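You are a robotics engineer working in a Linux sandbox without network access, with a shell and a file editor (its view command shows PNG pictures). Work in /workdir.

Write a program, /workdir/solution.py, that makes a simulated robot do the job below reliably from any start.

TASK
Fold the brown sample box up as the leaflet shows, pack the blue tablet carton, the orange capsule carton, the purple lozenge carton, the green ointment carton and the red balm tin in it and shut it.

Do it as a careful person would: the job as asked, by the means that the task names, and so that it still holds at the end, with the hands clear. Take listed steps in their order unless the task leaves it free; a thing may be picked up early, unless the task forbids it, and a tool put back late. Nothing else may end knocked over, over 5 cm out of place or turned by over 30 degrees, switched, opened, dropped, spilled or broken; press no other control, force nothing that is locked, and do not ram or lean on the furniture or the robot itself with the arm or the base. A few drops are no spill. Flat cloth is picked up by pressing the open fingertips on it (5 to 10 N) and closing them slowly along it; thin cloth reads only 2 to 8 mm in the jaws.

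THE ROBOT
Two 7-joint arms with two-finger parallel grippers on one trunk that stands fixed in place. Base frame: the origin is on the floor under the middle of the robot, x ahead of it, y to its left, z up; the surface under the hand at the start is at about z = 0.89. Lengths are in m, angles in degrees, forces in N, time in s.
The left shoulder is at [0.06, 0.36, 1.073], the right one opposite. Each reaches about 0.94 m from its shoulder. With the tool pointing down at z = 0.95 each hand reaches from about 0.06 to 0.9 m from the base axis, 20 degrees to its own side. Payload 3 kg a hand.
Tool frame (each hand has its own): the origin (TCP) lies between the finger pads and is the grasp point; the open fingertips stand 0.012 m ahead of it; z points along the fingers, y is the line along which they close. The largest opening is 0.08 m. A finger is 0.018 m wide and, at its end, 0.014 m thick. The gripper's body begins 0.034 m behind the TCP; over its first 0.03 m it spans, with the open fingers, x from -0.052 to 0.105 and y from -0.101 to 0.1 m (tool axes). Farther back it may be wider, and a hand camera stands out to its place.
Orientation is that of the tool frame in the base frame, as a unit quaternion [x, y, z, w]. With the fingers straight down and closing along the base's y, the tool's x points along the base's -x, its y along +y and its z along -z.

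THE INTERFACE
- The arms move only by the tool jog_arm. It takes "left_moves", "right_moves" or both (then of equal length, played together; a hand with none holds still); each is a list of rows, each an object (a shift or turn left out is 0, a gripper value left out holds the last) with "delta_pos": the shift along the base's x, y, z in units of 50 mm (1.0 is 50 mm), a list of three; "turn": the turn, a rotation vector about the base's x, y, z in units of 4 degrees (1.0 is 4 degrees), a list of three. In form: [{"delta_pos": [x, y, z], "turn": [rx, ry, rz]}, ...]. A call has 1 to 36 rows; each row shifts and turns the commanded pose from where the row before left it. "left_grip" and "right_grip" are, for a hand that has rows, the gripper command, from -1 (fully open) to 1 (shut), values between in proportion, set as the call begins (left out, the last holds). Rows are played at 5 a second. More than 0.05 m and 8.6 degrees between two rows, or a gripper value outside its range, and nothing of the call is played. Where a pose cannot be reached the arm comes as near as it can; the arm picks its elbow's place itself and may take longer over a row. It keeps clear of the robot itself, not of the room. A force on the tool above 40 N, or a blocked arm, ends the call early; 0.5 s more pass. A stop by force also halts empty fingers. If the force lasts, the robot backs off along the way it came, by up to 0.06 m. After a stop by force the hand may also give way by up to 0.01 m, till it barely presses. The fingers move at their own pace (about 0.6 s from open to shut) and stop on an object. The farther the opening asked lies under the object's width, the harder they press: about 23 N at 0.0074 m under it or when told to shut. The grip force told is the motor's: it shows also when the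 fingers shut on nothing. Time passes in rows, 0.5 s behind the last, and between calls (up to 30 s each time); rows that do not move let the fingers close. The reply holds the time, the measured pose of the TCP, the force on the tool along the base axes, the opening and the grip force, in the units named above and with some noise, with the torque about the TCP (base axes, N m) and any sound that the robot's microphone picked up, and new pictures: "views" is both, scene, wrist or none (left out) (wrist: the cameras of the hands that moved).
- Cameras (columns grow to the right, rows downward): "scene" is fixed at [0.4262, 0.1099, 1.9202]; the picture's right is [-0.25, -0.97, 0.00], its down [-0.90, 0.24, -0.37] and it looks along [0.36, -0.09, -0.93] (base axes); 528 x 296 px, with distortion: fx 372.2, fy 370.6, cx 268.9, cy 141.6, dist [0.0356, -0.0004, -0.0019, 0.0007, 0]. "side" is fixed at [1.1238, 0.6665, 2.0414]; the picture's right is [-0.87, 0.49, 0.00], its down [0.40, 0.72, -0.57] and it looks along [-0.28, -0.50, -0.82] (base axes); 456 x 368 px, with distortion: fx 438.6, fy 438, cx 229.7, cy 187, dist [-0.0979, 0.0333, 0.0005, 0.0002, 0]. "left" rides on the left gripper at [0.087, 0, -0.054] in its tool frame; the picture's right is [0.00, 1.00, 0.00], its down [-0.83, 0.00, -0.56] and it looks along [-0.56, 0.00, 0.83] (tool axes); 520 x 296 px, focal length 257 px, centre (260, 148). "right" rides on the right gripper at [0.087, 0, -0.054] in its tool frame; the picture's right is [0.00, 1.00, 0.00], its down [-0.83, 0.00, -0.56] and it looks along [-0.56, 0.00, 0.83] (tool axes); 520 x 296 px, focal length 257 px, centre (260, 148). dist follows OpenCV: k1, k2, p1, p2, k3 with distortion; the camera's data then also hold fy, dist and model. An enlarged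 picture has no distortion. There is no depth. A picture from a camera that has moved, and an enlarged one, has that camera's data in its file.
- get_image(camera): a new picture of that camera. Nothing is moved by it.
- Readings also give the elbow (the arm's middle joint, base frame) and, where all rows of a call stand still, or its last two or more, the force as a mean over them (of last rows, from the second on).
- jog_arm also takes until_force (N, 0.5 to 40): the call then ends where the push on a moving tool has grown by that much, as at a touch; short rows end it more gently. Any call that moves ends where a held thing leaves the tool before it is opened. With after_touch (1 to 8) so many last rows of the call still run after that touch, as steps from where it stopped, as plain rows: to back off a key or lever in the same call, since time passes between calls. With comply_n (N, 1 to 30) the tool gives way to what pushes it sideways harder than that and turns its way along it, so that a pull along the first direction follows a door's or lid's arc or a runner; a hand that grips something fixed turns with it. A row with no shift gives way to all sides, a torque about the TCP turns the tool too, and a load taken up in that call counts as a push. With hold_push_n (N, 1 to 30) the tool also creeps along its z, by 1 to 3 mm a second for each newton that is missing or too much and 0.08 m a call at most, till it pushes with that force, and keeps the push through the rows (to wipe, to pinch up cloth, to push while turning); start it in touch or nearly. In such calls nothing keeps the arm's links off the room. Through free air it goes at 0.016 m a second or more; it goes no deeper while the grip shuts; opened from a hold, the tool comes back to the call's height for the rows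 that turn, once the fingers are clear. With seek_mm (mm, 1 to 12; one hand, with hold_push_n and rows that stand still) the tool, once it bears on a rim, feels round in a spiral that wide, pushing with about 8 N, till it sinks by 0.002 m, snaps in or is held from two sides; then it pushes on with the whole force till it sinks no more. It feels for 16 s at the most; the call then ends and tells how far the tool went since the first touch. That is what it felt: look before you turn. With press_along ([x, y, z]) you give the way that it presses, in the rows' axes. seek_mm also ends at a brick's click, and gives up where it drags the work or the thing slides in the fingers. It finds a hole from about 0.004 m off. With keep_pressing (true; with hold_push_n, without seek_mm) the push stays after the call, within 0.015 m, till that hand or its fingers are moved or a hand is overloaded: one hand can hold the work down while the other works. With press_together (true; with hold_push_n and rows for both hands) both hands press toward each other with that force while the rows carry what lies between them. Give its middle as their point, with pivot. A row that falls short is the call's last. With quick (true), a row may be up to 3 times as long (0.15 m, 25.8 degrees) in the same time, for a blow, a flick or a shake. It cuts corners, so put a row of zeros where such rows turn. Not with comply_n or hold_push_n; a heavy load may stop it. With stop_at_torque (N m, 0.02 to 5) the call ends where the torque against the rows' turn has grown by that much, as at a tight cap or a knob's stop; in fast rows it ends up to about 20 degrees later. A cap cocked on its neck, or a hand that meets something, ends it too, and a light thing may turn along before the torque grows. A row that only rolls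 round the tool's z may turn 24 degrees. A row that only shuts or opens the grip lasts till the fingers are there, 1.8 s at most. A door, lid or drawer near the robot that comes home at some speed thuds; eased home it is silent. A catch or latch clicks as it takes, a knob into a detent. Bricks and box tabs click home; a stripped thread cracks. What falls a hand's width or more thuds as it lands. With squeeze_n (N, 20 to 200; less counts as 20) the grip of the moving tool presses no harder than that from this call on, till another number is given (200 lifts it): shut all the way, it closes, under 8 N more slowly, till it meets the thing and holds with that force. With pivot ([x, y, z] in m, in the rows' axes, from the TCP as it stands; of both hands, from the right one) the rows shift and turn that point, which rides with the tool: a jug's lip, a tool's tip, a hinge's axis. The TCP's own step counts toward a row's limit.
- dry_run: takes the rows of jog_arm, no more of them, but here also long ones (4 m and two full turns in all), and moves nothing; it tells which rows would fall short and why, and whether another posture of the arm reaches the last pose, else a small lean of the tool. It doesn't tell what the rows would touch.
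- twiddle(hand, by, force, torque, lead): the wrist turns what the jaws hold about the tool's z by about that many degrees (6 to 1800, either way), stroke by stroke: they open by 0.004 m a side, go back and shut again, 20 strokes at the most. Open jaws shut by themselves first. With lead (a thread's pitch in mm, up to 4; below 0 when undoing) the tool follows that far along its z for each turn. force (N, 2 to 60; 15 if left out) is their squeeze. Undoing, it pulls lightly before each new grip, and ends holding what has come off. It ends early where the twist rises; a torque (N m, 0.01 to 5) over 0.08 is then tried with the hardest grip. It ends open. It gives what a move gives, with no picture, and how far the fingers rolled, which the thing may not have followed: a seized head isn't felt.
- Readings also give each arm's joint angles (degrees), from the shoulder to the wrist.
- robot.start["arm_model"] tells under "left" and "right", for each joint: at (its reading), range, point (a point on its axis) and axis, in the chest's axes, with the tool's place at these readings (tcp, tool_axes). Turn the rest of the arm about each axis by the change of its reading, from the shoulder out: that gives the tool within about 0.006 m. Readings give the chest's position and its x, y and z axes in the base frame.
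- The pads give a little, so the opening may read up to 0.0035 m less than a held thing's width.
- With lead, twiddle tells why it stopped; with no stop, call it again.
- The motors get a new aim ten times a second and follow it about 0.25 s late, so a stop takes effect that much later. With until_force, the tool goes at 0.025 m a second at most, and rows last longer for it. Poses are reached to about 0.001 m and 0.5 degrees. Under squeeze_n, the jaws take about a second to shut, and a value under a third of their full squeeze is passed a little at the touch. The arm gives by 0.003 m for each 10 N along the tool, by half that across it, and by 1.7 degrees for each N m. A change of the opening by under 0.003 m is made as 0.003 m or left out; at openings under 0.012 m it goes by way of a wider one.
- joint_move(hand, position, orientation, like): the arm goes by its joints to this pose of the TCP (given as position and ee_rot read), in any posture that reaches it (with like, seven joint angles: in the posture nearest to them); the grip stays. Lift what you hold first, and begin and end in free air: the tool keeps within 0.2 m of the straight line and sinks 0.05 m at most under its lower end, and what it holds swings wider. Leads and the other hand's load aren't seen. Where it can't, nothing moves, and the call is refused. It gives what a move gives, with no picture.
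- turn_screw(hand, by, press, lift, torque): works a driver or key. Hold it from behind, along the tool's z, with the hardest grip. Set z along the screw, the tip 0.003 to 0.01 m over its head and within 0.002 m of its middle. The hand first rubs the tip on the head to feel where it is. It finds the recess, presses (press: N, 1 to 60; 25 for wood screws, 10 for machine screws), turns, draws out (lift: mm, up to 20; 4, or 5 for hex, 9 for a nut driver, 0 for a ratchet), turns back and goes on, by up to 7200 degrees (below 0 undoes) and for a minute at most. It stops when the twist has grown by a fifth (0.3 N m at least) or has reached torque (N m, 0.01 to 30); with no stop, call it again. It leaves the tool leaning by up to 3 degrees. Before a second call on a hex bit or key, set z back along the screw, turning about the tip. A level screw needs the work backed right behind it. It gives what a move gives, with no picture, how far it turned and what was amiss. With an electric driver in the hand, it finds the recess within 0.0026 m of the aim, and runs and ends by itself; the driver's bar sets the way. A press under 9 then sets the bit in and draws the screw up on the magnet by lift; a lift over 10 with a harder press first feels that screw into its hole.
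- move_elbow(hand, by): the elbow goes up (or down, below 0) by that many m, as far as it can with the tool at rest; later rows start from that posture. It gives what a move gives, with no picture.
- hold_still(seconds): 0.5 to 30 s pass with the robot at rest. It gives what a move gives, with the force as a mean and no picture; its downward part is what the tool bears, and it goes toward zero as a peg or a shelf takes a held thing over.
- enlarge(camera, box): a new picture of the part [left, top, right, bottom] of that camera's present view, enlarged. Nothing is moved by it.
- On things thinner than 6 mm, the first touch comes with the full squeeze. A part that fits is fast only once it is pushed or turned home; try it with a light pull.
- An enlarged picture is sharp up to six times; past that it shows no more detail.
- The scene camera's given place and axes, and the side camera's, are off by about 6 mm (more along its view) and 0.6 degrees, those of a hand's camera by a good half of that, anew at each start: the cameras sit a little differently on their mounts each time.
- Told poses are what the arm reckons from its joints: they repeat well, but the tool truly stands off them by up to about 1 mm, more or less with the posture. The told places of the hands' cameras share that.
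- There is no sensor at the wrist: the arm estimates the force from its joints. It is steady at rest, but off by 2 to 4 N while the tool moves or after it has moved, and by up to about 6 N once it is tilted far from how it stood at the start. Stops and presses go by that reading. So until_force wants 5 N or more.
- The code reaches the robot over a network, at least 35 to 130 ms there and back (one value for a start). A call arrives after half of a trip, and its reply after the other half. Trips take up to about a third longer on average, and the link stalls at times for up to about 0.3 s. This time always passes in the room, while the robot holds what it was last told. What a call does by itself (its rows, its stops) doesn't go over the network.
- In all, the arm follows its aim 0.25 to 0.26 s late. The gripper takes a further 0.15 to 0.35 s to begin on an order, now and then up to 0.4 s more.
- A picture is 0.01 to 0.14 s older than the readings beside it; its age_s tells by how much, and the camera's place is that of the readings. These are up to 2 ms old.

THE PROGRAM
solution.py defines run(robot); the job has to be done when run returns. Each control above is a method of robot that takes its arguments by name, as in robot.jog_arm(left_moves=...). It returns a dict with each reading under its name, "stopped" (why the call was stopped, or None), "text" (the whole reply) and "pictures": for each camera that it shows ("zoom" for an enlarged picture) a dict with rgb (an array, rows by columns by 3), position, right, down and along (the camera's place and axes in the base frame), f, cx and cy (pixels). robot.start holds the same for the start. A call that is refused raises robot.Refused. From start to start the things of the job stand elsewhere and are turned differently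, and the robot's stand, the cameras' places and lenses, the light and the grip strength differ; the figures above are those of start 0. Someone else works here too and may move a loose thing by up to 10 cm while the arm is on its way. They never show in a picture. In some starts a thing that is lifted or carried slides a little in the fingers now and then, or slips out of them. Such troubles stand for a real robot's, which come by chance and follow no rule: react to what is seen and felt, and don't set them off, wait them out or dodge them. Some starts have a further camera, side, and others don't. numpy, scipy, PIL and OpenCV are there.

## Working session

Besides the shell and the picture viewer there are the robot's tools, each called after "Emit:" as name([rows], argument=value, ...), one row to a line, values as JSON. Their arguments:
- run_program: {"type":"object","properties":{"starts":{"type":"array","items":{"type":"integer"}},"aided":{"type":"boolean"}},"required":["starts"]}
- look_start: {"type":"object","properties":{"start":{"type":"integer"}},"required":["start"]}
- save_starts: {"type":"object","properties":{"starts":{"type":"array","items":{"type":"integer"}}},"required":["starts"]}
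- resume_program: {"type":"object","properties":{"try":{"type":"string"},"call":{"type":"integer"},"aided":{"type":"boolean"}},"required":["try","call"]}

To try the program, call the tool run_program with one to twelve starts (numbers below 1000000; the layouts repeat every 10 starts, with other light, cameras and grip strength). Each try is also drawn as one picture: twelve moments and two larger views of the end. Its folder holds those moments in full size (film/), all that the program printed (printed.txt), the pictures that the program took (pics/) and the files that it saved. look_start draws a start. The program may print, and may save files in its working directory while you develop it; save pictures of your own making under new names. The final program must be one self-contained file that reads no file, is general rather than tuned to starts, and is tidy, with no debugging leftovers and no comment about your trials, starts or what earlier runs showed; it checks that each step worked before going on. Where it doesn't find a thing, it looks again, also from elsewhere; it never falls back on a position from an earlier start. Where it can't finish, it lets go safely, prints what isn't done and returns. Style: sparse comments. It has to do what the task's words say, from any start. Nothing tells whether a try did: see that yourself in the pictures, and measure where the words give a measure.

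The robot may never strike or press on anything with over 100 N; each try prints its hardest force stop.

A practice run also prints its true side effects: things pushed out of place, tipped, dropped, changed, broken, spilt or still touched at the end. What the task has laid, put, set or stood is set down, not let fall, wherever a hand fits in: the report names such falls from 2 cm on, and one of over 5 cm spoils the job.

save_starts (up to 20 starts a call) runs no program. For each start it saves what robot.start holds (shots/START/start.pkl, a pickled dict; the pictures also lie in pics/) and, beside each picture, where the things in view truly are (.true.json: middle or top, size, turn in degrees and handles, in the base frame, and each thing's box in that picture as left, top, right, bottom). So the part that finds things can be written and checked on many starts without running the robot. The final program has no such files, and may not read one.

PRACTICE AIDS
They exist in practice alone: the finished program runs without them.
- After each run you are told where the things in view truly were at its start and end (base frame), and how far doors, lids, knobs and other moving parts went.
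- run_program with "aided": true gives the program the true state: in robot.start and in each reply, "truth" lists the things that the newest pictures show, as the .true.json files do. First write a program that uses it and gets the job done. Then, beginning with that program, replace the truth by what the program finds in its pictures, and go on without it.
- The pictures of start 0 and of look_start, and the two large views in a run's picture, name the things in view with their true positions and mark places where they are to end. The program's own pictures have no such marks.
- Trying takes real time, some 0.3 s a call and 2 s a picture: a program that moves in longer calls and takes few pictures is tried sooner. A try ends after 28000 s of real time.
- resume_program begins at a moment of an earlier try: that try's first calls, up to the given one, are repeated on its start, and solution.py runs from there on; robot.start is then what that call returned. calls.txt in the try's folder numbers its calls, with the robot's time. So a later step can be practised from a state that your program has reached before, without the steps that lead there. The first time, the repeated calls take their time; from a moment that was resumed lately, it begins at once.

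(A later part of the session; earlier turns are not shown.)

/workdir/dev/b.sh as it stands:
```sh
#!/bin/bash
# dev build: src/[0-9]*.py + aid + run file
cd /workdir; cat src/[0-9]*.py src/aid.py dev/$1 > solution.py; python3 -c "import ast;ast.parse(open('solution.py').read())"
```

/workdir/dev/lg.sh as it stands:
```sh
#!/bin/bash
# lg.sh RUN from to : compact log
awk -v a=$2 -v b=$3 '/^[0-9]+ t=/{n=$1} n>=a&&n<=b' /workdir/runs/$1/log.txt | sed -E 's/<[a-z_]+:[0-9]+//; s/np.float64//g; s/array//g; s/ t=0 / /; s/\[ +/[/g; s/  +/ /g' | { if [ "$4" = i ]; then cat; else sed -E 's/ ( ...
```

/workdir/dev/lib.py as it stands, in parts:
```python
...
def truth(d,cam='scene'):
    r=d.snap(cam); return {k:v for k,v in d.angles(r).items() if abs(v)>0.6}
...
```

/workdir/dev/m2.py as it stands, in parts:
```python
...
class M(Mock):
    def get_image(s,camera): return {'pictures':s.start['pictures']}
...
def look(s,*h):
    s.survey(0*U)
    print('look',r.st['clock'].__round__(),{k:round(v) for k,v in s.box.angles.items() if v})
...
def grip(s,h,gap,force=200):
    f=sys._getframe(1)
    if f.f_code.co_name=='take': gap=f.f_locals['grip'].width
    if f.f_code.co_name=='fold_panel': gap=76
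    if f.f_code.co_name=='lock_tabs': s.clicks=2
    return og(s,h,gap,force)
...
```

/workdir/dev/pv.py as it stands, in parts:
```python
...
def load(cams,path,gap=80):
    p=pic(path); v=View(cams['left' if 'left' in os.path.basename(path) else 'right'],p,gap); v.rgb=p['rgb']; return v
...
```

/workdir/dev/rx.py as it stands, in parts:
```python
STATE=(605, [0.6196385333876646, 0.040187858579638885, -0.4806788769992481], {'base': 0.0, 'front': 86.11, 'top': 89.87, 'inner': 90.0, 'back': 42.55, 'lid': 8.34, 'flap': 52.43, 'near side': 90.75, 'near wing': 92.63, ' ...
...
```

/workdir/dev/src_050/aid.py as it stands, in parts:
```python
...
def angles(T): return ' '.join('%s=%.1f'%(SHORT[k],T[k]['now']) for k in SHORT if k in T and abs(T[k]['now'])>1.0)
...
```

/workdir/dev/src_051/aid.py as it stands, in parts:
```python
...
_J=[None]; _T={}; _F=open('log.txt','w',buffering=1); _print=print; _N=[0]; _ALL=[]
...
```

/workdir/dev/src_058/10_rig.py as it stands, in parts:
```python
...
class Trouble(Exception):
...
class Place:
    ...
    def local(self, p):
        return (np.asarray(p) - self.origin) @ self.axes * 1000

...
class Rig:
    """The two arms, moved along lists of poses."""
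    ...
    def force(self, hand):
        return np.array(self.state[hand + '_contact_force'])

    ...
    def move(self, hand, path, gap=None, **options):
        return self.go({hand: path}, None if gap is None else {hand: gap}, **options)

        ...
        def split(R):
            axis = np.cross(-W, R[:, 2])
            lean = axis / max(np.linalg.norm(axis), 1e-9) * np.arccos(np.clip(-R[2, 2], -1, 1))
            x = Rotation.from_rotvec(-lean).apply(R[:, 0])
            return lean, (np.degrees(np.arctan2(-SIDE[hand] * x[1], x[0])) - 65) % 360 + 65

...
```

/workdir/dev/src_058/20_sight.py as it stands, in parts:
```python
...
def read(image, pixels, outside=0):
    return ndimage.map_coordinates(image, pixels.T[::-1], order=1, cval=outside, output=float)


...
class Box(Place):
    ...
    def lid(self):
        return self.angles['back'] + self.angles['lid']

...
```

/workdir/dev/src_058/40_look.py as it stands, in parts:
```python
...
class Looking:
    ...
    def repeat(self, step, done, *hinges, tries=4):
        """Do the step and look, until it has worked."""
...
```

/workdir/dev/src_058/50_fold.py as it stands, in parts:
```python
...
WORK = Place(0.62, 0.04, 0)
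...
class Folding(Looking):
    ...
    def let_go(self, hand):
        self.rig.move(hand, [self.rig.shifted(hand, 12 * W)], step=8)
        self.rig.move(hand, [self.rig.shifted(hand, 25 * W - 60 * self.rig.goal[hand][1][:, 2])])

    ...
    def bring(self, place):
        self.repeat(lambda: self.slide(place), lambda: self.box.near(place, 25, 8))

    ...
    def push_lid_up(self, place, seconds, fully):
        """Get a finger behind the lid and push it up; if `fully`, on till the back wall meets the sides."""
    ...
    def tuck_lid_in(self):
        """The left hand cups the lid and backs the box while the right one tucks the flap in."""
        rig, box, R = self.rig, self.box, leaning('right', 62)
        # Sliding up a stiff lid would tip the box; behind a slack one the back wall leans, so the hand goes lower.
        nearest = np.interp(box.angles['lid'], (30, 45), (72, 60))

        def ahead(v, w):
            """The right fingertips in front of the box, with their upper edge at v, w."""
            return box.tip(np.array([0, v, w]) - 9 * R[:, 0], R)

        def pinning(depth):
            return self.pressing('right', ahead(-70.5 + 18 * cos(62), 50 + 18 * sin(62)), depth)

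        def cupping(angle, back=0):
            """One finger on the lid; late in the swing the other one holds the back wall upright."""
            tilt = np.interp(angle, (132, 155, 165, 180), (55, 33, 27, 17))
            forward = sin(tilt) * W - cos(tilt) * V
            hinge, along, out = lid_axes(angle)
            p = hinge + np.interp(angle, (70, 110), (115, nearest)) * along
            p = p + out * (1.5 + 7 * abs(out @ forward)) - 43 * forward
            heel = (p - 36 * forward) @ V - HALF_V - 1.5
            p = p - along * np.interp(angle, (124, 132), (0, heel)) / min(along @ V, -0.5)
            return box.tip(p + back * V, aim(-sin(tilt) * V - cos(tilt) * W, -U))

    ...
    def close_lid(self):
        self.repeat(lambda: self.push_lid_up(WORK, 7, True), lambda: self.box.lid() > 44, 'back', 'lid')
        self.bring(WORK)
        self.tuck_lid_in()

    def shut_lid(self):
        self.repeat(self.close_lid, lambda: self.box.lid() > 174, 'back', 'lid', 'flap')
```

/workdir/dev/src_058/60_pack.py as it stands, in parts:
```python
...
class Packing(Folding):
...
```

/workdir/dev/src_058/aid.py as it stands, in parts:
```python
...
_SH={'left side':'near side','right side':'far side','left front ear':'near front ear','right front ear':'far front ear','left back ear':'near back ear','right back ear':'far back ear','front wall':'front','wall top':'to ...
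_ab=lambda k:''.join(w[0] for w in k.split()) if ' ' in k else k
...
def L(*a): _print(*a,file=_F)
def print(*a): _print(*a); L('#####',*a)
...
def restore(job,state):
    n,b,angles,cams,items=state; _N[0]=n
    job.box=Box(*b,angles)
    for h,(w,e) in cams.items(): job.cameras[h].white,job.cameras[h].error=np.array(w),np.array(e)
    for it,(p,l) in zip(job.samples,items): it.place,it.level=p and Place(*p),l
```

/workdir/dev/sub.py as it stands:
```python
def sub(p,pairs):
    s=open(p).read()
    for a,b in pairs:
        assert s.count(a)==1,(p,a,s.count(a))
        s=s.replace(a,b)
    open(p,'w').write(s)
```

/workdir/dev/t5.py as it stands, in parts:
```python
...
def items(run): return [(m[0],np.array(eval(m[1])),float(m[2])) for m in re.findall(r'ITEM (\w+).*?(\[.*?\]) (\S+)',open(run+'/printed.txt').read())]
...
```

```bash
cd /workdir; for s in 80 81 82 83 84 85 86 87 88 89; do echo -n "$s ns: "; grep "^LOOK" runs/058_start$s/log.txt | grep -o " ns=[0-9]*" | cut -d= -f2 | tr '\n' ' '; echo; echo -n "   fs: ";  grep "^LOOK" runs/058_start$s/log.txt | grep -o " fs=[0-9]*" | cut -d= -f2 | tr '\n' ' '; echo; done
python3 - <<'E'
import pickle,glob
for d in sorted(glob.glob('/workdir/runs/05[234]_start*')):
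    try: A=pickle.load(open(d+'/truth.pkl','rb'))
    except Exception as e: continue
    out=[]
    for k in ('left side','right side','left lid wing','right lid wing'):
        v=[round(T[k]['now'],1) for n,c,T in A if k in T and T[k]['now']>60]
        u=[v[i] for i in range(len(v)) if i==0 or abs(v[i]-v[i-1])>0.45]
        out.append(u)
    print(d[-11:],*out)
E
```

```text
80 ns: 85 83 83 83 83 90 90 90 91 91 89 89 90 90 90 90 89 89 89 89 89 90 90 89 
   fs: 83 84 84 89 90 91 90 90 91 90 90 90 90 90 90 90 89 90 90 90 90 91 
81 ns: 84 83 83 83 84 90 90 90 90 91 89 89 90 90 90 90 89 89 89 
   fs: 83 84 84 89 90 89 89 90 90 90 89 89 90 89 89 89 90 
82 ns: 84 83 84 84 84 88 89 88 89 90 88 87 89 88 88 89 88 88 89 88 
   fs: 82 82 83 89 89 91 90 90 91 90 89 90 89 89 89 90 90 91 
83 ns: 85 83 83 83 83 89 90 90 91 91 89 89 91 91 90 90 90 91 92 94 95 94 94 91 
   fs: 83 83 83 89 90 90 90 90 90 90 89 88 89 89 89 89 90 88 89 88 89 93 
84 ns: 84 82 82 82 83 89 90 90 91 90 89 89 90 90 90 90 91 89 91 89 
   fs: 83 83 84 89 90 90 89 90 90 90 89 89 89 89 89 89 88 90 
85 ns: 84 83 83 83 84 89 89 90 90 91 88 89 90 90 89 90 89 91 90 88 
   fs: 83 84 84 89 90 89 90 89 90 89 89 89 89 89 89 89 90 90 
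86 ns: 86 83 84 83 84 89 88 90 90 90 88 88 90 89 89 90 90 89 89 90 89 
   fs: 83 83 84 89 90 90 90 89 90 89 89 89 90 89 89 90 89 89 90 
87 ns: 83 80 81 82 82 88 88 90 89 90 90 90 89 88 88 88 90 90 90 90 89 90 89 90 89 
   fs: 82 83 83 89 89 89 90 89 89 90 90 90 89 89 89 88 89 88 89 88 89 89 90 
88 ns: 83 83 84 83 84 89 89 89 90 90 88 88 90 90 89 89 89 89 89 88 
   fs: 83 83 83 89 90 90 90 90 90 89 89 89 89 89 90 89 89 91 
89 ns: 82 81 81 82 82 89 89 90 90 90 91 88 88 89 89 89 89 90 90 90 90 
   fs: 83 83 84 89 90 89 90 89 89 90 90 89 89 89 89 89 89 90 90 
052_start50 [83.1, 89.4] [88.8] [90.9, 89.6] [91.1, 89.9]
052_start51 [81.7, 89.7] [88.8] [93.0, 91.8] [92.3, 91.2]
052_start52 [82.9, 89.9] [88.8] [92.3] [93.3]
052_start53 [82.9, 89.8] [88.7, 89.2] [92.2, 91.3] [91.9]
052_start54 [80.8, 89.6] [88.7, 89.2] [90.5] [90.9, 89.9]
052_start55 [83.4, 89.6] [88.9] [91.3, 90.1] [90.2]
052_start56 [83.1, 89.6] [88.8] [92.0, 91.0] [92.5]
052_start57 [82.8, 89.6] [88.8] [90.0, 89.1] [91.7, 90.8]
052_start58 [82.8, 89.5] [88.8] [91.2] [89.7, 88.8]
052_start59 [83.6, 89.3] [82.9, 88.8] [92.6, 91.5] [92.3, 91.3]
053_start60 [83.1, 89.5] [88.8] [91.1] [91.5, 90.3, 91.0]
053_start61 [83.5, 89.6] [88.7, 89.2] [92.3] [93.5]
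053_start62 [82.4, 89.5] [88.7, 89.2] [91.8] [92.0, 91.3]
053_start63 [83.3, 89.5] [88.8] [92.5] [92.7]
053_start64 [] [] [] []
053_start65 [82.5, 89.9] [88.8] [92.3] [92.5]
053_start66 [82.8, 89.7] [88.8] [92.1] [91.3, 90.6, 90.1]
053_start67 [83.4, 89.7] [88.8] [91.6] [91.1]
053_start68 [81.6, 89.3] [88.8] [91.4] [92.7]
053_start69 [82.8, 89.7] [88.7, 89.2] [92.0] [90.8]
054_start70 [83.2, 89.8] [88.8] [92.9, 91.8] [92.6, 91.8]
054_start71 [82.5, 89.9] [88.8] [93.1, 92.2] [92.0, 91.3]
054_start72 [83.2, 89.5] [88.6, 89.2] [91.4] [90.1]
054_start73 [82.8, 89.3] [88.7, 89.2] [92.5] [92.5]
054_start74 [83.5, 89.7] [88.8] [92.0, 91.2] [90.9, 90.3]
054_start75 [82.6, 89.7] [88.8] [92.9] [93.4]
054_start76 [83.0, 89.8, 91.6] [88.9, 91.6] [91.9, 90.9, 89.7] [92.2]
054_start77 [82.7, 90.0] [88.7, 89.2] [91.8, 90.8] [92.9, 91.9]
054_start78 [82.3, 89.6] [88.7, 89.2] [92.2, 91.4] [91.7]
054_start79 [83.4, 89.6] [88.8] [92.0] [92.6]
```

```bash
cd /workdir; python3 - <<'E'
import pickle,numpy as np
s=pickle.load(open('runs/058_start83/state_0538.pkl','rb'))
def c(x):
    if isinstance(x,dict): return {k:c(v) for k,v in x.items()}
    if isinstance(x,(list,tuple,np.ndarray)): return [c(v) for v in x]
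    if isinstance(x,(np.floating,np.integer)): return float(x)
    return x
open('dev/st83.py','w').write('STATE='+repr(c(s))+'\n')
E
cat > dev/x2.py <<'E'
def T(job,tag=''):
    o=job.rig.robot._r.get_image(camera='right'); box=job.box
    t={x['name'].replace('brown sample box ',''):x for x in o['truth']}
    s=tag
    b=t.get('brown sample box')
    if b: s+=' box %s tilt %s'%(box.local(b['centre']).round(1),b['tilt'])
    s+=' '+' '.join('%s=%.1f'%(_ab(_SH[x]),t[x]['now']) for x in _SH if x in t)
    L('   T',s,'R',np.round(job.rig.force('right')),'L',np.round(job.rig.force('left')))
_mv=Rig.move
class Done(Exception): pass
def _m(s,hand,path,*a,**k):
    if hand=='left' and len(path)==34 and _sys._getframe(1).f_code.co_name=='tuck_lid_in':
        T(_J[0],'start')
        _mv(s,hand,path[:22],*a,**k); T(_J[0],'114')
        for i in range(22,34):
            _mv(s,hand,path[i:i+1],*a,**k); T(_J[0],str(51+3*i))
            if np.linalg.norm(s.force('left'))>20:
                r=s.robot._r
                r.enlarge(camera='right',box=[0,0,260,148]); r.enlarge(camera='right',box=[260,0,520,148]); r.get_image(camera='left'); r.get_image(camera='scene')
                raise Done
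        return
    return _mv(s,hand,path,*a,**k)
Rig.move=_m
def run(robot):
    job=Packing(robot); restore(job,STATE)
    T(job,'first')
    try: job.tuck_lid_in()
    except Done: pass
E
cat dev/st83.py dev/x2.py > dev/rx.py; dev/b.sh rx.py
```

```text
(no output)
```

Emit:
resume_program(try="058_start83", call=538, aided=true)

```text
start 83: the program ran to its end; ended at 1243 s after 19 calls; force stops 1, the hardest at 40 N; side effects: sb box roll is still touched; sb box lid is still touched; picture: runs/059_start83/film.png
truly, at the start (base frame, m): brown sample box middle [0.645, -0.008, 0.891], turned -19.0 degrees; blue tablet carton middle [0.614, -0.298, 0.903], turned -106.0 degrees; brown sample box inside top [0.646, -0.006, 0.893], turned -19.0 degrees; orange capsule carton middle [0.686, -0.318, 0.903], turned -106.0 degrees; purple lozenge carton middle [0.925, 0.254, 0.903], turned -158.0 degrees; green ointment carton middle [0.957, 0.175, 0.904], turned -158.0 degrees; red balm tin middle [0.758, -0.338, 0.903], turned -106.0 degrees; brown sample box left lid wing middle [0.603, 0.211, 0.891], turned to 0.0 degrees (shut 90.0, open 0.0); brown sample box left back ear middle [0.563, 0.123, 0.891], turned to 0.0 degrees (shut 90.0, open 0.0); steel sample tray middle [0.686, -0.318, 0.896], turned -106.0 degrees; brown sample box left side middle [0.531, 0.031, 0.891], turned to 0.0 degrees (shut 90.0, open 0.0); brown sample box lid middle [0.706, 0.172, 0.891], turned to -0.0 degrees (shut 90.0, open 0.0); brown sample box back wall middle [0.677, 0.085, 0.891], turned to -0.0 degrees (shut 90.0, open 0.0); brown sample box inner wall middle [0.597, -0.151, 0.891], turned to -0.0 degrees (shut 90.0, open 0.0); brown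 sample box lid flap middle [0.735, 0.256, 0.891], turned to 0.0 degrees (shut 90.0, open 0.0); brown sample box wall top middle [0.605, -0.126, 0.891], turned to -0.0 degrees (shut 90.0, open 0.0)
truly, at the end (base frame, m): brown sample box middle [0.625, 0.039, 0.891], turned -1.0 degrees; blue tablet carton middle [0.562, 0.071, 0.902], turned -91.0 degrees; brown sample box inside top [0.625, 0.04, 0.893], turned -1.0 degrees; orange capsule carton middle [0.607, 0.07, 0.902], turned -91.0 degrees; purple lozenge carton middle [0.671, 0.071, 0.902], turned 178.0 degrees; green ointment carton middle [0.596, 0.005, 0.903], turned 179.0 degrees; red balm tin middle [0.671, 0.029, 0.902], turned -106.0 degrees; brown sample box wall top middle [0.624, -0.032, 0.939], turned to 86.1 degrees (shut 90.0, open 0.0); brown sample box lid middle [0.626, 0.099, 0.989], turned to 64.4 degrees (shut 90.0, open 0.0); brown sample box front wall middle [0.624, -0.036, 0.915], turned to 90.1 degrees (shut 90.0, open 0.0); brown sample box inner wall middle [0.624, -0.028, 0.916], turned to 93.0 degrees (shut 90.0, open 0.0); brown sample box back wall middle [0.627, 0.125, 0.912], turned to 59.0 degrees (shut 90.0, open 0.0); brown sample box left front ear middle [0.557, -0.031, 0.915], turned to 89.7 degrees (shut 90.0, open 0.0); brown sample box right front ear middle [0.692, -0.033, 0.916], turned to 90.3 degrees (shut 90.0, open 0.0); brown sample box left back ear middle [0.556, 0.111, 0.915], turned to 88.7 degrees (shut 90.0, open 0.0); brown sample box left lid wing middle [0.535, 0.084, 0.982], turned to 91.9 degrees (shut 90.0, open 0.0)
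truly, parts that move: brown sample box left lid wing turns from 90 (shut) to 0 (open) degrees: 0 at the start, 0 to 154.7 on the way, 91.9 at the end; brown sample box left back ear turns from 90 (shut) to 0 (open) degrees: 0 at the start, -9.3 to 143.5 on the way, 88.7 at the end; brown sample box left side turns from 90 (shut) to 0 (open) degrees: 0 at the start, 0 to 140.4 on the way, 89.6 at the end; brown sample box lid turns from 90 (shut) to 0 (open) degrees: -0 at the start, -0.2 to 66.1 on the way, 64.4 at the end; brown sample box back wall turns from 90 (shut) to 0 (open) degrees: -0 at the start, -0.5 to 88.7 on the way, 59 at the end; brown sample box inner wall turns from 90 (shut) to 0 (open) degrees: -0 at the start, -0 to 108.9 on the way, 93 at the end; brown sample box lid flap turns from 90 (shut) to 0 (open) degrees: 0 at the start, 0 to 91.2 on the way, 52.6 at the end; brown sample box wall top turns from 90 (shut) to 0 (open) degrees: -0 at the start, -0.3 to 97.7 on the way, 86.1 at the end
```

```bash
cd /workdir; cut -c1-230 runs/059_start83/log.txt; ls runs/059_start83/pics
```

```text
   T first box [ 0.2 -0.7  1. ] tilt 0 nfe=89.6 ffe=89.6 front=89.4 top=86.1 inner=93.0 lid=8.9 flap=52.6 nw=92.2 fw=90.9 R [ 4.  1. -0.] L [ 0.  1. -3.]
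539 t=1230 approach:805<tuck_lid_in:1268 | L [ -0.1 252.   86.9] F[ 1  1 -1] o72.6 g0 | R [  -0.4 -114.    81.5] F[ 2  2 -1] o49.5 g0
540 t=0 <genexpr>:800<confirm:800 PIC right nfe=90 ffe=90 front=89 top=86 inner=93 lid=9 flap=53 nw=92 fw=91 BOX [ 0.2 -0.7] 0 blu[-63  30  12]-91 ora[-18  31  12]-91 pur[44 47 12]179 gre[-28 -35  13]179 red[46 -9 12]-107
   overhang n=196 beyond=0.00 on=1.00
541 t=0 <genexpr>:800<confirm:800 PIC left nfe=90 ffe=90 front=89 top=86 inner=93 lid=9 flap=53 nw=92 fw=91 BOX [ 0.2 -0.7] 0 blu[-63  30  12]-91 ora[-18  31  12]-91 pur[44 47 12]179 gre[-28 -35  13]179 red[46 -9 12]-107
   overhang n=110 beyond=0.00 on=1.00
542 t=1231 _m:1634<tuck_lid_in:1269 | R [  0.8 -66.1  78. ] F[ 3  2 -1] o49.5 g0
543 t=1232 _m:1634<press:902 | R [  0.7 -66.6  64. ] F[2 1 0] o49.5 g0
544 t=1234 _m:1634<press:904 | R [  1.1 -67.5  58. ] F[ 4  0 18] o49.5 g0
545 t=1234 _m:1634<press:906 | R [  1.1 -67.6  58. ] F[ 4  0 18] o49.5 g0
   T start box [ 0.2 -0.7  1. ] tilt 0 ns=89.6 fs=89.0 nfe=89.6 ffe=90.0 front=89.8 top=86.1 inner=93.0 lid=8.9 flap=52.6 R [ 4. -0. 18.] L [ 2.  1. -2.]
546 t=1240 _m:1626<tuck_lid_in:1271 | L [-0.4 76.4 86.2] F[-3 10 11] o73.6 g3
   T 114 box [ 0.2 -0.7  1. ] tilt 0 nfe=89.7 ffe=90.3 nbe=87.0 front=90.1 top=86.1 inner=93.0 back=55.0 lid=66.0 nw=92.2 R [ 4. -0. 17.] L [-3. 10. 11.]
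547 t=1241 _m:1628<tuck_lid_in:1271 | L [ 0.1 73.6 85.8] F[-5 11 15] o73.9 g5
   T 117 box [ 0.2 -0.7  1. ] tilt 0 nfe=89.7 ffe=90.3 nbe=87.1 front=90.1 top=86.1 inner=93.0 back=56.6 lid=65.4 nw=92.2 R [ 4. -0. 17.] L [-5. 11. 15.]
548 t=1242 _m:1628<tuck_lid_in:1271 | L [-0.  71.1 85.3] F[-6 13 17] o74.2 g5
   T 120 box [ 0.2 -0.7  1. ] tilt 0 nfe=89.7 ffe=90.3 nbe=87.3 front=90.1 top=86.1 inner=93.0 back=58.2 lid=64.8 nw=92.0 R [ 4. -0. 17.] L [-5. 13. 17.]
595_right.json
595_right.png
596_right.json
596_right.png
598_right.json
598_right.png
599_left.json
599_left.png
605_right.json
605_right.png
607_right.json
607_right.png
609_right.json
609_right.png
611_right.json
611_right.png
612_zoom.json
612_zoom.png
613_zoom.json
613_zoom.png
614_left.json
614_left.png
615_scene.json
615_scene.png
```

```bash
cd /workdir; dev/lg.sh 058_start87 278 400 x 170 | grep -v "overhang\|PIC\|settle\|back_off\|park\|approach"; 
```

```text
LOOK [0.6227 -0.08 ] 0.5 true at None front=87 top=90 inner=90 back=8 flap=57 ns=90 nfe=86 nbe=90 fs=89 ffe=86 fbe=81
284 t=636 press:902 | R [25.9 139.3 11.1] F[0 0 0] o69.9 g0
285 t=637 press:904 | R [25.4 139.6 6.7] F[-2 1 17] o69.9 g0
286 t=638 press:906 | R [25.4 139.6 6.6] F[-2 1 25] o69.9 g0
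287 t=639 hold:919 | L [-96.5 222.6 32.2] F[-1 -1 2] o80.0 g0
288 t=640 press:902 | L [-96.3 222.7 8.1] F[0 0 2] o80.0 g0
289 t=641 press:904 | L [-96.7 222.7 0.9] F[-3 -1 18] o79.6 g0
290 t=642 press:906 | L [-96.6 222.7 0.6] F[-5 0 22] o79.6 g0
291 t=643 fold_panel:988 | L [-93.9 222.7 1. ] F[-3 0 4] o71.4 g1
 ! stopped in row 1 (left hand): the force on the tool passed its limit at 40 N (the readings are from after the stop); the commanded pose is now the measured one
##### Trying again: stopped in row 1 (left hand): the force on the tool passed its limit at 40 N (the readings are from after the stop); the commanded pose is now the mea
LOOK [0.6243 -0.0799] 0.0 true at None front=86 top=90 inner=90 back=8 flap=58 ns=90 nw=3 nfe=86 nbe=91 fs=89 ffe=86 fbe=82
302 t=668 press:902 | R [25.3 140.1 11.7] F[0 0 1] o69.9 g0
303 t=669 press:904 | R [24.4 139.9 6.7] F[-2 0 18] o69.9 g0
304 t=670 press:906 | R [24.4 139.8 6.6] F[-4 -1 24] o69.9 g0
305 t=671 hold:919 | L [-96.8 223.8 31.8] F[1 -3 3] o80.0 g0
306 t=672 press:902 | L [-96.9 223.2 9.2] F[1 -1 1] o80.0 g0
307 t=673 press:904 | L [-96.9 222.9 1.1] F[-3 -1 16] o79.8 g0
308 t=674 press:906 | L [-96.9 223.1 0.4] F[-5 1 23] o79.6 g0
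309 t=675 fold_panel:988 | L [-94.5 223. 0.6] F[-8 1 23] o74.5 g19
310 t=676 fold_panel:989 | L [-94.5 223. 0.6] F[-8 1 23] o74.5 g18
311 t=678 fold_panel:996 | L [-93.4 223. 9. ] F[-7 1 22] o72.5 g18
312 t=680 fold_panel:997 | L [-94.8 222.8 13.8] F[-3 -2 -2] o67.4 g2
313 t=680 fold_panel:998 | L [-93.6 222.8 13.6] F[1 -2 1] o79.6 g0
 ! stopped in row 2 (right hand): the force on the tool passed its limit at 40 N (the readings are from after the stop); the commanded pose is now the measured one
##### Trying again: stopped in row 2 (right hand): the force on the tool passed its limit at 40 N (the readings are from after the stop); the commanded pose is now the me
LOOK [0.6243 -0.0803] -0.0 true at None front=87 top=90 inner=90 back=9 lid=1 flap=57 ns=90 nw=8 nfe=86 nbe=93 fs=90 ffe=86 fbe=82
324 t=705 press:902 | R [25.3 139.8 11.8] F[-1 -1 3] o69.9 g0
325 t=707 press:904 | R [25. 139.4 6.9] F[-3 0 17] o70.1 g0
326 t=708 press:906 | R [25. 139.4 6.8] F[-3 1 28] o70.1 g0
327 t=709 hold:919 | L [-97.3 223.1 32.2] F[0 -1 3] o79.6 g0
328 t=710 press:902 | L [-97.3 222.8 8.4] F[0 -1 2] o79.6 g0
329 t=711 press:904 | L [-97. 223.3 1. ] F[-3 2 16] o79.4 g0
330 t=712 press:906 | L [-96.9 223.4 0.4] F[-4 1 25] o79.2 g0
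331 t=713 fold_panel:988 | L [-94.3 223.3 0.5] F[-7 2 26] o73.7 g18
332 t=714 fold_panel:989 | L [-94.3 223.3 0.5] F[-7 2 26] o73.7 g19
333 t=715 fold_panel:996 | L [-92.9 223.4 8.7] F[-6 1 23] o70.3 g18
334 t=717 fold_panel:997 | L [-93.6 222.8 13.6] F[-2 -3 -1] o66.6 g2
335 t=718 fold_panel:998 | L [-93.8 222.9 14.9] F[2 -2 2] o80.0 g0
 ! stopped in row 2 (right hand): the force on the tool passed its limit at 40 N (the readings are from after the stop); the commanded pose is now the measured one
##### Trying again: stopped in row 2 (right hand): the force on the tool passed its limit at 40 N (the readings are from after the stop); the commanded pose is now the me
LOOK [0.6241 -0.0807] 0.2 true at None front=87 top=90 inner=90 back=8 lid=1 flap=56 ns=89 nw=14 nfe=85 nbe=94 fs=90 ffe=86 fbe=82
346 t=743 press:902 | R [24.7 140.6 11.8] F[0 -1 1] o69.9 g0
347 t=744 press:904 | R [25.2 140.6 6.7] F[-1 0 17] o69.7 g0
348 t=745 press:906 | R [25.2 140.6 6.6] F[-3 1 26] o69.7 g0
349 t=746 hold:919 | L [-97.4 222.9 32.1] F[1 -3 1] o80.0 g0
350 t=747 press:902 | L [-97.1 223.3 8. ] F[1 -3 2] o80.0 g0
351 t=748 press:904 | L [-97.2 222.9 0.9] F[-3 -2 18] o79.8 g0
352 t=749 press:906 | L [-97.1 222.9 0.4] F[-4 -1 24] o79.6 g0
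353 t=750 fold_panel:988 | L [-94.4 223.1 0.9] F[-6 0 25] o71.4 g17
354 t=751 fold_panel:989 | L [-94.5 223.1 0.8] F[-6 1 24] o71.4 g17
355 t=753 fold_panel:996 | L [-93. 222.8 8.7] F[-5 0 23] o66.6 g11
356 t=754 fold_panel:997 | L [-94.3 222.8 13.7] F[-4 -1 1] o64.0 g2
357 t=755 fold_panel:998 | L [-94.6 222.7 16.1] F[0 -1 3] o80.0 g0
358 t=756 fold_panel:1003 | L [-97.7 223.4 2.7] F[2 -2 2] o80.0 g0
359 t=758 fold_panel:1004 | L [-82.3 223.5 21.3] F[-3 -1 -2] o80.0 g0
360 t=760 fold_panel:1003 | L [-97.8 223.2 1.8] F[1 0 1] o80.0 g0
361 t=763 fold_panel:1004 | L [-58.3 223.2 31.8] F[-2 -3 2] o80.0 g0
362 t=766 fold_panel:1005 | L [-27.5 223. 17. ] F[-2 -1 7] o80.0 g0
363 t=776 fold_panel:1006 | L [-27.3 223.1 16.9] F[-2 -1 7] o80.0 g0 | R [25.7 140.5 6.6] F[-1 1 25] o69.7 g0
364 t=779 fold_panel:1007 | L [-71.6 222.9 67.7] F[1 -1 2] o80.0 g0
365 t=780 let_go:922 | R [24.4 139.5 7.2] F[2 3 5] o69.5 g0
366 t=781 let_go:923 | R [23.2 113.9 84.1] F[-2 0 1] o69.9 g0
LOOK [0.6234 -0.0827] 0.1 true at None front=86 top=90 inner=90 back=8 lid=1 flap=56 ns=88 nw=94 nfe=84 nbe=94 fs=90 ffe=86 fbe=81
373 t=799 press:902 | R [-25.1 140.4 11.4] F[1 0 0] o69.9 g0
374 t=800 press:904 | R [-25.2 140.3 6.4] F[-1 0 16] o69.7 g0
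375 t=801 press:906 | R [-25.2 140.4 6.3] F[-4 -2 26] o69.7 g0
376 t=802 hold:919 | L [94.8 223.1 31.7] F[2 -1 2] o80.0 g0
377 t=803 press:902 | L [94.9 223. 8.4] F[1 -2 2] o80.0 g0
378 t=804 press:904 | L [94.8 223. 2.1] F[1 -2 15] o79.8 g0
379 t=805 press:906 | L [94.8 223. 2. ] F[-2 -2 24] o79.8 g0
380 t=806 fold_panel:988 | L [92.9 223.3 2.6] F[3 -2 4] o69.9 g0
 ! stopped in row 1 (left hand): the force on the tool passed its limit at 40 N (the readings are from after the stop); the commanded pose is now the measured one
##### Trying again: stopped in row 1 (left hand): the force on the tool passed its limit at 40 N (the readings are from after the stop); the commanded pose is now the mea
LOOK [0.6227 -0.0822] 0.2 true at None front=86 top=90 inner=90 back=7 lid=4 flap=57 ns=88 nw=91 nfe=84 nbe=95 fs=89 fw=1 ffe=86 fbe=80
391 t=831 press:902 | R [-25. 140.6 12.3] F[-2 1 2] o69.7 g0
392 t=833 press:904 | R [-24.8 140. 6.7] F[-4 1 20] o69.7 g0
393 t=833 press:906 | R [-24.8 140. 6.6] F[-6 0 25] o69.7 g0
394 t=834 hold:919 | L [95.7 223.1 32.2] F[0 -1 3] o80.0 g0
395 t=835 press:902 | L [95.4 222.7 7.7] F[1 -3 3] o80.0 g0
396 t=837 press:904 | L [94.8 222.9 2.1] F[-4 -2 18] o80.0 g0
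397 t=838 press:906 | L [94.8 222.9 2.1] F[-3 -2 24] o80.0 g1
398 t=839 fold_panel:988 | L [93.4 222.7 2.6] F[2 -2 23] o70.1 g17
399 t=840 fold_panel:989 | L [93.7 223.1 2.1] F[4 -3 22] o69.1 g16
400 t=841 fold_panel:996 | L [92.6 222.6 10.4] F[8 -2 20] o65.9 g17
```

```bash
cd /workdir; python3 - <<'E'
import re,glob
for d in sorted(glob.glob('/workdir/runs/058_start*')):
    L=open(d+'/log.txt').read().split('\n')
    out=[]
    for i,l in enumerate(L):
        if 'press:902<hold' in l:
            blk=L[i:i+12]
            def F(tag):
                for b in blk:
                    if tag in b:
                        m=re.search(r'F\[\s*(-?\d+)\s+(-?\d+)\s+(-?\d+)\]',b); return tuple(map(int,m.groups()))
            n=lambda f: None if f is None else round(sum(x*x for x in f)**.5)
            g=lambda f: None if f is None else f[2]
            out.append('H %s/%s/%s P %s/%s/%s>%s%s'%(g(F('press:902<hold')),g(F('press:904<hold')),n(F('press:906<hold')),g(F('press:902<fold_panel')),g(F('press:904<fold_panel')),n(F('press:906<fold_panel')),n(F('fold_panel:988')),'!' if any('40 N' in b for b in blk) else ''))
    print(d[-2:],' | '.join(o.replace(' P None/None/None>None','') for o in out))
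E
```

```text
80 H 0/17/25 P 2/18/22>25 | H 2/20/27 P 0/13/20>21 | H 0/23/23 | H 0/20/27 | H 3/23/27 P -2/15/20>20 | H 1/18/24 P 0/15/23>22 | H 2/20/24 P -1/14/19>18
81 H 0/17/26 P 2/19/22>28 | H 4/24/28 P 0/13/24>22 | H 4/25/28 | H -1/22/26 | H 2/20/29 P 0/14/24>24 | H 3/20/27 P 0/16/20>24 | H 3/21/27 P -1/14/20>20
82 H 2/22/26 P 2/20/24>23 | H 2/21/26 P 0/14/19>20 | H 1/23/26 | H 3/23/27 | H 0/19/23 P 2/18/23>20 | H 1/18/25 P 0/16/21>21 | H 2/20/26 P 0/14/23>20
83 H 0/19/26 P 0/16/24>25 | H 1/21/25 P 0/15/20>22 | H 1/22/24 | H -1/22/24 | H 0/17/26 P 2/17/26>26 | H 1/18/27 P 2/16/24>26 | H 2/21/25 P 1/16/24>21
84 H 3/20/28 P 0/19/21>3! | H 2/20/27 P 0/17/20>26 | H -1/18/26 P 0/14/21>20 | H -1/20/25 | H 2/25/27 | H 1/20/26 P 1/16/23>25 | H 0/16/26 P 2/20/23>26 | H 2/18/27 P 2/17/24>21
85 H 2/19/26 P -1/17/22>28 | H 0/19/25 P 0/14/21>22 | H 0/21/25 | H 2/24/27 | H -1/15/23 P 2/17/26>22 | H -1/16/22 P 1/18/21>22 | H 0/17/24 P 1/17/21>20
86 H 2/22/27 P 2/17/23>29 | H 1/20/28 P 2/16/23>20 | H 0/22/24 | H 2/26/26 | H 1/20/25 P 1/16/25>26 | H -1/16/22 P 1/18/22>26 | H 0/18/26 P 1/15/21>19
87 H 1/21/24 P 1/16/22>25 | H 0/21/25 P 3/16/23>23 | H 3/22/27 | H 1/24/27 | H 0/20/24 P 2/19/22>22 | H 0/17/25 P 2/18/23>5! | H 1/18/24 P 1/16/24>24 | H 3/17/28 P 2/16/25>27 | H 1/17/26 P 2/18/24>26 | H 0/16/26 P 2/15/24>5! | H 2/20/26 P 3/18/24>23
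88 H -2/16/23 P 1/16/23>25 | H 1/18/29 P 3/15/23>23 | H 2/22/27 | H -2/20/23 | H 0/21/23 P 0/16/22>25 | H 2/17/26 P 2/19/24>25 | H 0/19/24 P 0/14/21>21
89 H 0/20/23 P 0/16/20>28 | H 0/19/26 P 1/14/24>22 | H -1/20/23 | H 0/22/26 | H 0/18/26 P 0/14/25>27 | H 0/13/24 P 1/18/20>3! | H 0/15/24 P 0/17/20>23 | H 0/16/23 P 0/15/22>22
```

```bash
cd /workdir; cat dev/sub.py; python3 - <<'E'
import sys; sys.path.insert(0,'dev')
from sub import sub
sub('src/50_fold.py',[
("""        # Sliding up a stiff lid would tip the box; behind a slack one the back wall leans, so the hand goes lower.
        nearest = np.interp(box.angles['lid'], (30, 45), (72, 60))

""","""
"""),
("""            p = hinge + np.interp(angle, (70, 110), (115, nearest)) * along
""","""            # Sliding down the lid any later would drag the back wall away, and the wings would meet the ears.
            p = hinge + np.interp(angle, (75, 93), (115, 68)) * along
"""),
])
E
cat > dev/x2.py <<'E'
def T(job,tag=''):
    o=job.rig.robot._r.get_image(camera='right'); box=job.box
    t={x['name'].replace('brown sample box ',''):x for x in o['truth']}
    s=tag
    b=t.get('brown sample box')
    if b: s+=' box %s tilt %s'%(box.local(b['centre']).round(1),b['tilt'])
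    s+=' '+' '.join('%s=%.1f'%(_ab(_SH[x]),t[x]['now']) for x in ('back wall','lid','lid flap','left back ear') if x in t)
    if 'lid' in t: s+=' piv %s'%box.local(t['lid']['pivot'])[1:].round(0)
    L('   T',s,'R',np.round(job.rig.force('right')),'L',np.round(job.rig.force('left')))
_mv=Rig.move
class Done(Exception): pass
def _m(s,hand,path,*a,**k):
    if hand=='left' and len(path)==34 and _sys._getframe(1).f_code.co_name=='tuck_lid_in':
        cuts=[0,9,12,15,18,21,24,26,28,31,34]
        for i,j in zip(cuts,cuts[1:]):
            _mv(s,hand,path[i:j],*a,**k); T(_J[0],str(48+3*j))
            if np.linalg.norm(s.force('left'))>22: raise Done
        return
    return _mv(s,hand,path,*a,**k)
Rig.move=_m
def run(robot):
    job=Packing(robot); restore(job,STATE)
    try: job.tuck_lid_in()
    except Done: return
    job.look('back','lid','flap')
E
cat dev/st83.py dev/x2.py > dev/rx.py; dev/b.sh rx.py
```

```text
def sub(p,pairs):
    s=open(p).read()
    for a,b in pairs:
        assert s.count(a)==1,(p,a,s.count(a))
        s=s.replace(a,b)
    open(p,'w').write(s)
```

Emit:
resume_program(try="058_start83", call=538, aided=true)

```text
start 83: the program ran to its end; ended at 1246 s after 23 calls; force stops 0; side effects: sb box roll is still touched; sb box lid is still touched; picture: runs/060_start83/film.png
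truly, at the start (base frame, m): brown sample box middle [0.645, -0.008, 0.891], turned -19.0 degrees; blue tablet carton middle [0.614, -0.298, 0.903], turned -106.0 degrees; brown sample box inside top [0.646, -0.006, 0.893], turned -19.0 degrees; orange capsule carton middle [0.686, -0.318, 0.903], turned -106.0 degrees; purple lozenge carton middle [0.925, 0.254, 0.903], turned -158.0 degrees; green ointment carton middle [0.957, 0.175, 0.904], turned -158.0 degrees; red balm tin middle [0.758, -0.338, 0.903], turned -106.0 degrees; brown sample box left lid wing middle [0.603, 0.211, 0.891], turned to 0.0 degrees (shut 90.0, open 0.0); brown sample box left back ear middle [0.563, 0.123, 0.891], turned to 0.0 degrees (shut 90.0, open 0.0); steel sample tray middle [0.686, -0.318, 0.896], turned -106.0 degrees; brown sample box left side middle [0.531, 0.031, 0.891], turned to 0.0 degrees (shut 90.0, open 0.0); brown sample box lid middle [0.706, 0.172, 0.891], turned to -0.0 degrees (shut 90.0, open 0.0); brown sample box back wall middle [0.677, 0.085, 0.891], turned to -0.0 degrees (shut 90.0, open 0.0); brown sample box inner wall middle [0.597, -0.151, 0.891], turned to -0.0 degrees (shut 90.0, open 0.0); brown sample box lid flap middle [0.735, 0.256, 0.891], turned to 0.0 degrees (shut 90.0, open 0.0); brown sample box wall top middle [0.605, -0.126, 0.891], turned to -0.0 degrees (shut 90.0, open 0.0)
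truly, at the end (base frame, m): brown sample box middle [0.626, 0.029, 0.891], turned -2.0 degrees; blue tablet carton middle [0.563, 0.062, 0.902], turned -92.0 degrees; brown sample box inside top [0.626, 0.031, 0.893], turned -2.0 degrees; orange capsule carton middle [0.609, 0.061, 0.902], turned -92.0 degrees; purple lozenge carton middle [0.672, 0.064, 0.902], turned 178.0 degrees; green ointment carton middle [0.596, -0.004, 0.903], turned 178.0 degrees; red balm tin middle [0.672, 0.02, 0.902], turned -107.0 degrees; brown sample box wall top middle [0.624, -0.041, 0.939], turned to 89.2 degrees (shut 90.0, open 0.0); brown sample box lid middle [0.628, 0.085, 0.99], turned to 62.3 degrees (shut 90.0, open 0.0); brown sample box inner wall middle [0.624, -0.038, 0.915], turned to 90.0 degrees (shut 90.0, open 0.0); brown sample box front wall middle [0.624, -0.045, 0.915], turned to 90.5 degrees (shut 90.0, open 0.0); brown sample box back wall middle [0.629, 0.114, 0.912], turned to 62.8 degrees (shut 90.0, open 0.0); brown sample box left back ear middle [0.558, 0.1, 0.915], turned to 92.2 degrees (shut 90.0, open 0.0); brown sample box right back ear middle [0.699, 0.091, 0.915], turned to 104.3 degrees (shut 90.0, open 0.0); brown sample box left lid wing middle [0.536, 0.071, 0.982], turned to 91.4 degrees (shut 90.0, open 0.0); brown sample box right lid wing middle [0.72, 0.066, 0.982], turned to 89.1 degrees (shut 90.0, open 0.0)
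truly, parts that move: brown sample box left lid wing turns from 90 (shut) to 0 (open) degrees: 0 at the start, 0 to 92.2 on the way, 91.4 at the end; brown sample box left back ear turns from 90 (shut) to 0 (open) degrees: 0 at the start, 0 to 92.2 on the way, 92.2 at the end; brown sample box left side turns from 90 (shut) to 0 (open) degrees: 0 at the start, 0 to 89.6 on the way, 89.6 at the end; brown sample box lid turns from 90 (shut) to 0 (open) degrees: -0 at the start, -0 to 64.2 on the way, 62.3 at the end; brown sample box back wall turns from 90 (shut) to 0 (open) degrees: -0 at the start, -0 to 62.8 on the way, 62.8 at the end; brown sample box inner wall turns from 90 (shut) to 0 (open) degrees: -0 at the start, -0 to 93 on the way, 90 at the end; brown sample box lid flap turns from 90 (shut) to 0 (open) degrees: 0 at the start, 0 to 54.1 on the way, 53.1 at the end; brown sample box wall top turns from 90 (shut) to 0 (open) degrees: -0 at the start, -0 to 89.2 on the way, 89.2 at the end
```

```bash
cd /workdir; cut -c1-150 runs/060_start83/log.txt | grep "  T \|####\|LOOK\|!"
```

```text
   T 75 box [ 0.2 -0.7  1. ] tilt 0 lid=61.5 flap=54.0 piv [116.  21.] R [ 3.  2. 18.] L [1. 6. 2.]
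   T 84 box [ 0.2 -0.7  1. ] tilt 0 back=37.3 lid=60.7 flap=53.1 piv [110.  30.] R [ 3.  2. 17.] L [ 3.  2. -0.]
   T 93 box [ 0.2 -0.7  1. ] tilt 0 back=45.9 lid=64.1 nbe=86.1 piv [105.  35.] R [ 3.  2. 17.] L [2. 4. 0.]
   T 102 box [ 0.2 -0.7  1. ] tilt 0 back=53.9 lid=63.3 nbe=86.9 piv [100.  39.] R [ 3.  2. 17.] L [ 2.  2. -2.]
   T 111 box [ 0.2 -0.7  1. ] tilt 0 back=58.4 lid=63.9 nbe=87.3 piv [97. 42.] R [ 3.  2. 17.] L [2. 4. 2.]
   T 120 box [ 1.2 -1.7  2. ] tilt 0 back=60.4 lid=63.4 nbe=87.5 piv [95. 43.] R [ 3.  2. 17.] L [ 0. 14.  8.]
   T 126 box [  1.4 -10.7   1. ] tilt 0 back=61.9 lid=62.7 nbe=90.1 piv [85. 43.] R [ 2.  2. 12.] L [ 3.  9. 12.]
   T 132 box [  1.4 -10.7   1. ] tilt 0 back=62.7 lid=62.3 nbe=92.1 piv [84. 43.] R [ 2.  1. 12.] L [-1. 15. 24.]
```

```bash
cd /workdir; python3 - <<'E'
import sys; sys.path.insert(0,'dev')
from sub import sub
sub('src/50_fold.py',[
("""        self.repeat(lambda: self.push_lid_up(WORK, 7, True), lambda: self.box.lid() > 44, 'back', 'lid')
        self.bring(WORK)
""","""        if self.box.lid() < 125:
            self.push_lid_up(WORK, 7, True)
            self.look('back', 'lid')
        if self.box.lid() < 49:
            raise Trouble('the lid does not stay up')
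        self.bring(WORK)
"""),
])
E
sed -i 's/try: job.tuck_lid_in()/try: job.close_lid()/' dev/x2.py
python3 - <<'E'
s=open('/workdir/dev/x2.py').read()
s=s.replace("""def run(robot):
    job=Packing(robot); restore(job,STATE)
    try: job.close_lid()
    except Done: return
    job.look('back','lid','flap')
""","""_wait=Rig.wait; _AB=[]
def _w(s,seconds):
    f=_sys._getframe(1); j=_J[0]
    _wait(s,seconds)
    if f.f_code.co_name=='tuck_lid_in' and seconds==5:
        _AB.append(1)
        if len(_AB)==1: raise Trouble('FORCED abort of the lid')
        if len(_AB)==2:
            cup,ahead=f.f_locals['cupping'],f.f_locals['ahead']
            s.move('right',[f.f_locals['pinning'](-6)],step=4); s.move('right',[ahead(-150,90)],step=12)
            s.move('left',[cup(a) for a in range(152,181,2)],step=3); _wait(s,10)
            j.box.angles.update(back=88, lid=92, flap=88)
            s.grip('left',80); j.let_go('left')
            raise Trouble('FORCED lid with flap outside')
Rig.wait=_w
def run(robot):
    job=Packing(robot); restore(job,STATE)
    try: job.shut_lid()
    except Done: return
""")
open('/workdir/dev/x2.py','w').write(s)
E
cat dev/st83.py dev/x2.py > dev/rx.py; dev/b.sh rx.py
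```

```text
(no output)
```

Emit:
resume_program(try="058_start83", call=538, aided=true)

```text
start 83: the program crashed; ended at 1464 s after 132 calls; force stops 0; side effects: none; picture: runs/061_start83/film.png
truly, at the start (base frame, m): brown sample box middle [0.645, -0.008, 0.891], turned -19.0 degrees; blue tablet carton middle [0.614, -0.298, 0.903], turned -106.0 degrees; brown sample box inside top [0.646, -0.006, 0.893], turned -19.0 degrees; orange capsule carton middle [0.686, -0.318, 0.903], turned -106.0 degrees; purple lozenge carton middle [0.925, 0.254, 0.903], turned -158.0 degrees; green ointment carton middle [0.957, 0.175, 0.904], turned -158.0 degrees; red balm tin middle [0.758, -0.338, 0.903], turned -106.0 degrees; brown sample box left lid wing middle [0.603, 0.211, 0.891], turned to 0.0 degrees (shut 90.0, open 0.0); brown sample box left back ear middle [0.563, 0.123, 0.891], turned to 0.0 degrees (shut 90.0, open 0.0); steel sample tray middle [0.686, -0.318, 0.896], turned -106.0 degrees; brown sample box left side middle [0.531, 0.031, 0.891], turned to 0.0 degrees (shut 90.0, open 0.0); brown sample box lid middle [0.706, 0.172, 0.891], turned to -0.0 degrees (shut 90.0, open 0.0); brown sample box back wall middle [0.677, 0.085, 0.891], turned to -0.0 degrees (shut 90.0, open 0.0); brown sample box inner wall middle [0.597, -0.151, 0.891], turned to -0.0 degrees (shut 90.0, open 0.0); brown sample box lid flap middle [0.735, 0.256, 0.891], turned to 0.0 degrees (shut 90.0, open 0.0); brown sample box wall top middle [0.605, -0.126, 0.891], turned to -0.0 degrees (shut 90.0, open 0.0)
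truly, at the end (base frame, m): brown sample box middle [0.621, 0.036, 0.891], turned 0.0 degrees; blue tablet carton middle [0.558, 0.07, 0.902], turned -90.0 degrees; brown sample box inside top [0.621, 0.038, 0.893], turned 0.0 degrees; orange capsule carton middle [0.603, 0.069, 0.902], turned -90.0 degrees; purple lozenge carton middle [0.666, 0.085, 0.902], turned 179.0 degrees; green ointment carton middle [0.592, 0.004, 0.903], turned -179.0 degrees; red balm tin middle [0.667, 0.029, 0.902], turned -106.0 degrees; brown sample box wall top middle [0.621, -0.035, 0.939], turned to 88.8 degrees (shut 90.0, open 0.0); brown sample box front wall middle [0.621, -0.038, 0.915], turned to 89.4 degrees (shut 90.0, open 0.0); brown sample box inner wall middle [0.621, -0.031, 0.916], turned to 90.3 degrees (shut 90.0, open 0.0); brown sample box lid flap middle [0.621, 0.09, 1.073], turned to 43.0 degrees (shut 90.0, open 0.0); brown sample box lid middle [0.621, 0.123, 0.996], turned to 51.7 degrees (shut 90.0, open 0.0); steel sample tray middle [0.686, -0.318, 0.896], turned -106.0 degrees; brown sample box right lid wing middle [0.713, 0.105, 0.994], turned to 90.7 degrees (shut 90.0, open 0.0); brown sample box left side middle [0.524, 0.036, 0.915], turned to 89.4 degrees (shut 90.0, open 0.0); brown sample box left lid wing middle [0.53, 0.105, 0.994], turned to 92.0 degrees (shut 90.0, open 0.0)
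truly, parts that move: brown sample box left lid wing turns from 90 (shut) to 0 (open) degrees: 0 at the start, 0 to 92.2 on the way, 92 at the end; brown sample box left back ear turns from 90 (shut) to 0 (open) degrees: 0 at the start, 0 to 90.1 on the way, 86.6 at the end; brown sample box left side turns from 90 (shut) to 0 (open) degrees: 0 at the start, 0 to 89.6 on the way, 89.4 at the end; brown sample box lid turns from 90 (shut) to 0 (open) degrees: -0 at the start, -0 to 86 on the way, 51.7 at the end; brown sample box back wall turns from 90 (shut) to 0 (open) degrees: -0 at the start, -0 to 90.6 on the way, 52.1 at the end; brown sample box inner wall turns from 90 (shut) to 0 (open) degrees: -0 at the start, -0 to 95 on the way, 90.3 at the end; brown sample box lid flap turns from 90 (shut) to 0 (open) degrees: 0 at the start, 0 to 52.6 on the way, 43 at the end; brown sample box wall top turns from 90 (shut) to 0 (open) degrees: -0 at the start, -0 to 88.8 on the way, 88.8 at the end
Trying again: FORCED abort of the lid
Trying again: FORCED lid with flap outside
Trying again: the box is not where it was
Trying again: the box is not where it was
Traceback (most recent call last):
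  File "solution.py", line 1653, in run
    try: job.shut_lid()
         ~~~~~~~~~~~~^^
  File "solution.py", line 1303, in shut_lid
    self.repeat(self.close_lid, lambda: self.box.lid() > 174, 'back', 'lid', 'flap')
    ~~~~~~~~~~~^^^^^^^^^^^^^^^^^^^^^^^^^^^^^^^^^^^^^^^^^^^^^^^^^^^^^^^^^^^^^^^^^^^^^
  File "solution.py", line 877, in repeat
    raise Trouble(f'it did not work in {tries} tries')
<run_path>.Trouble: it did not work in 4 tries
```

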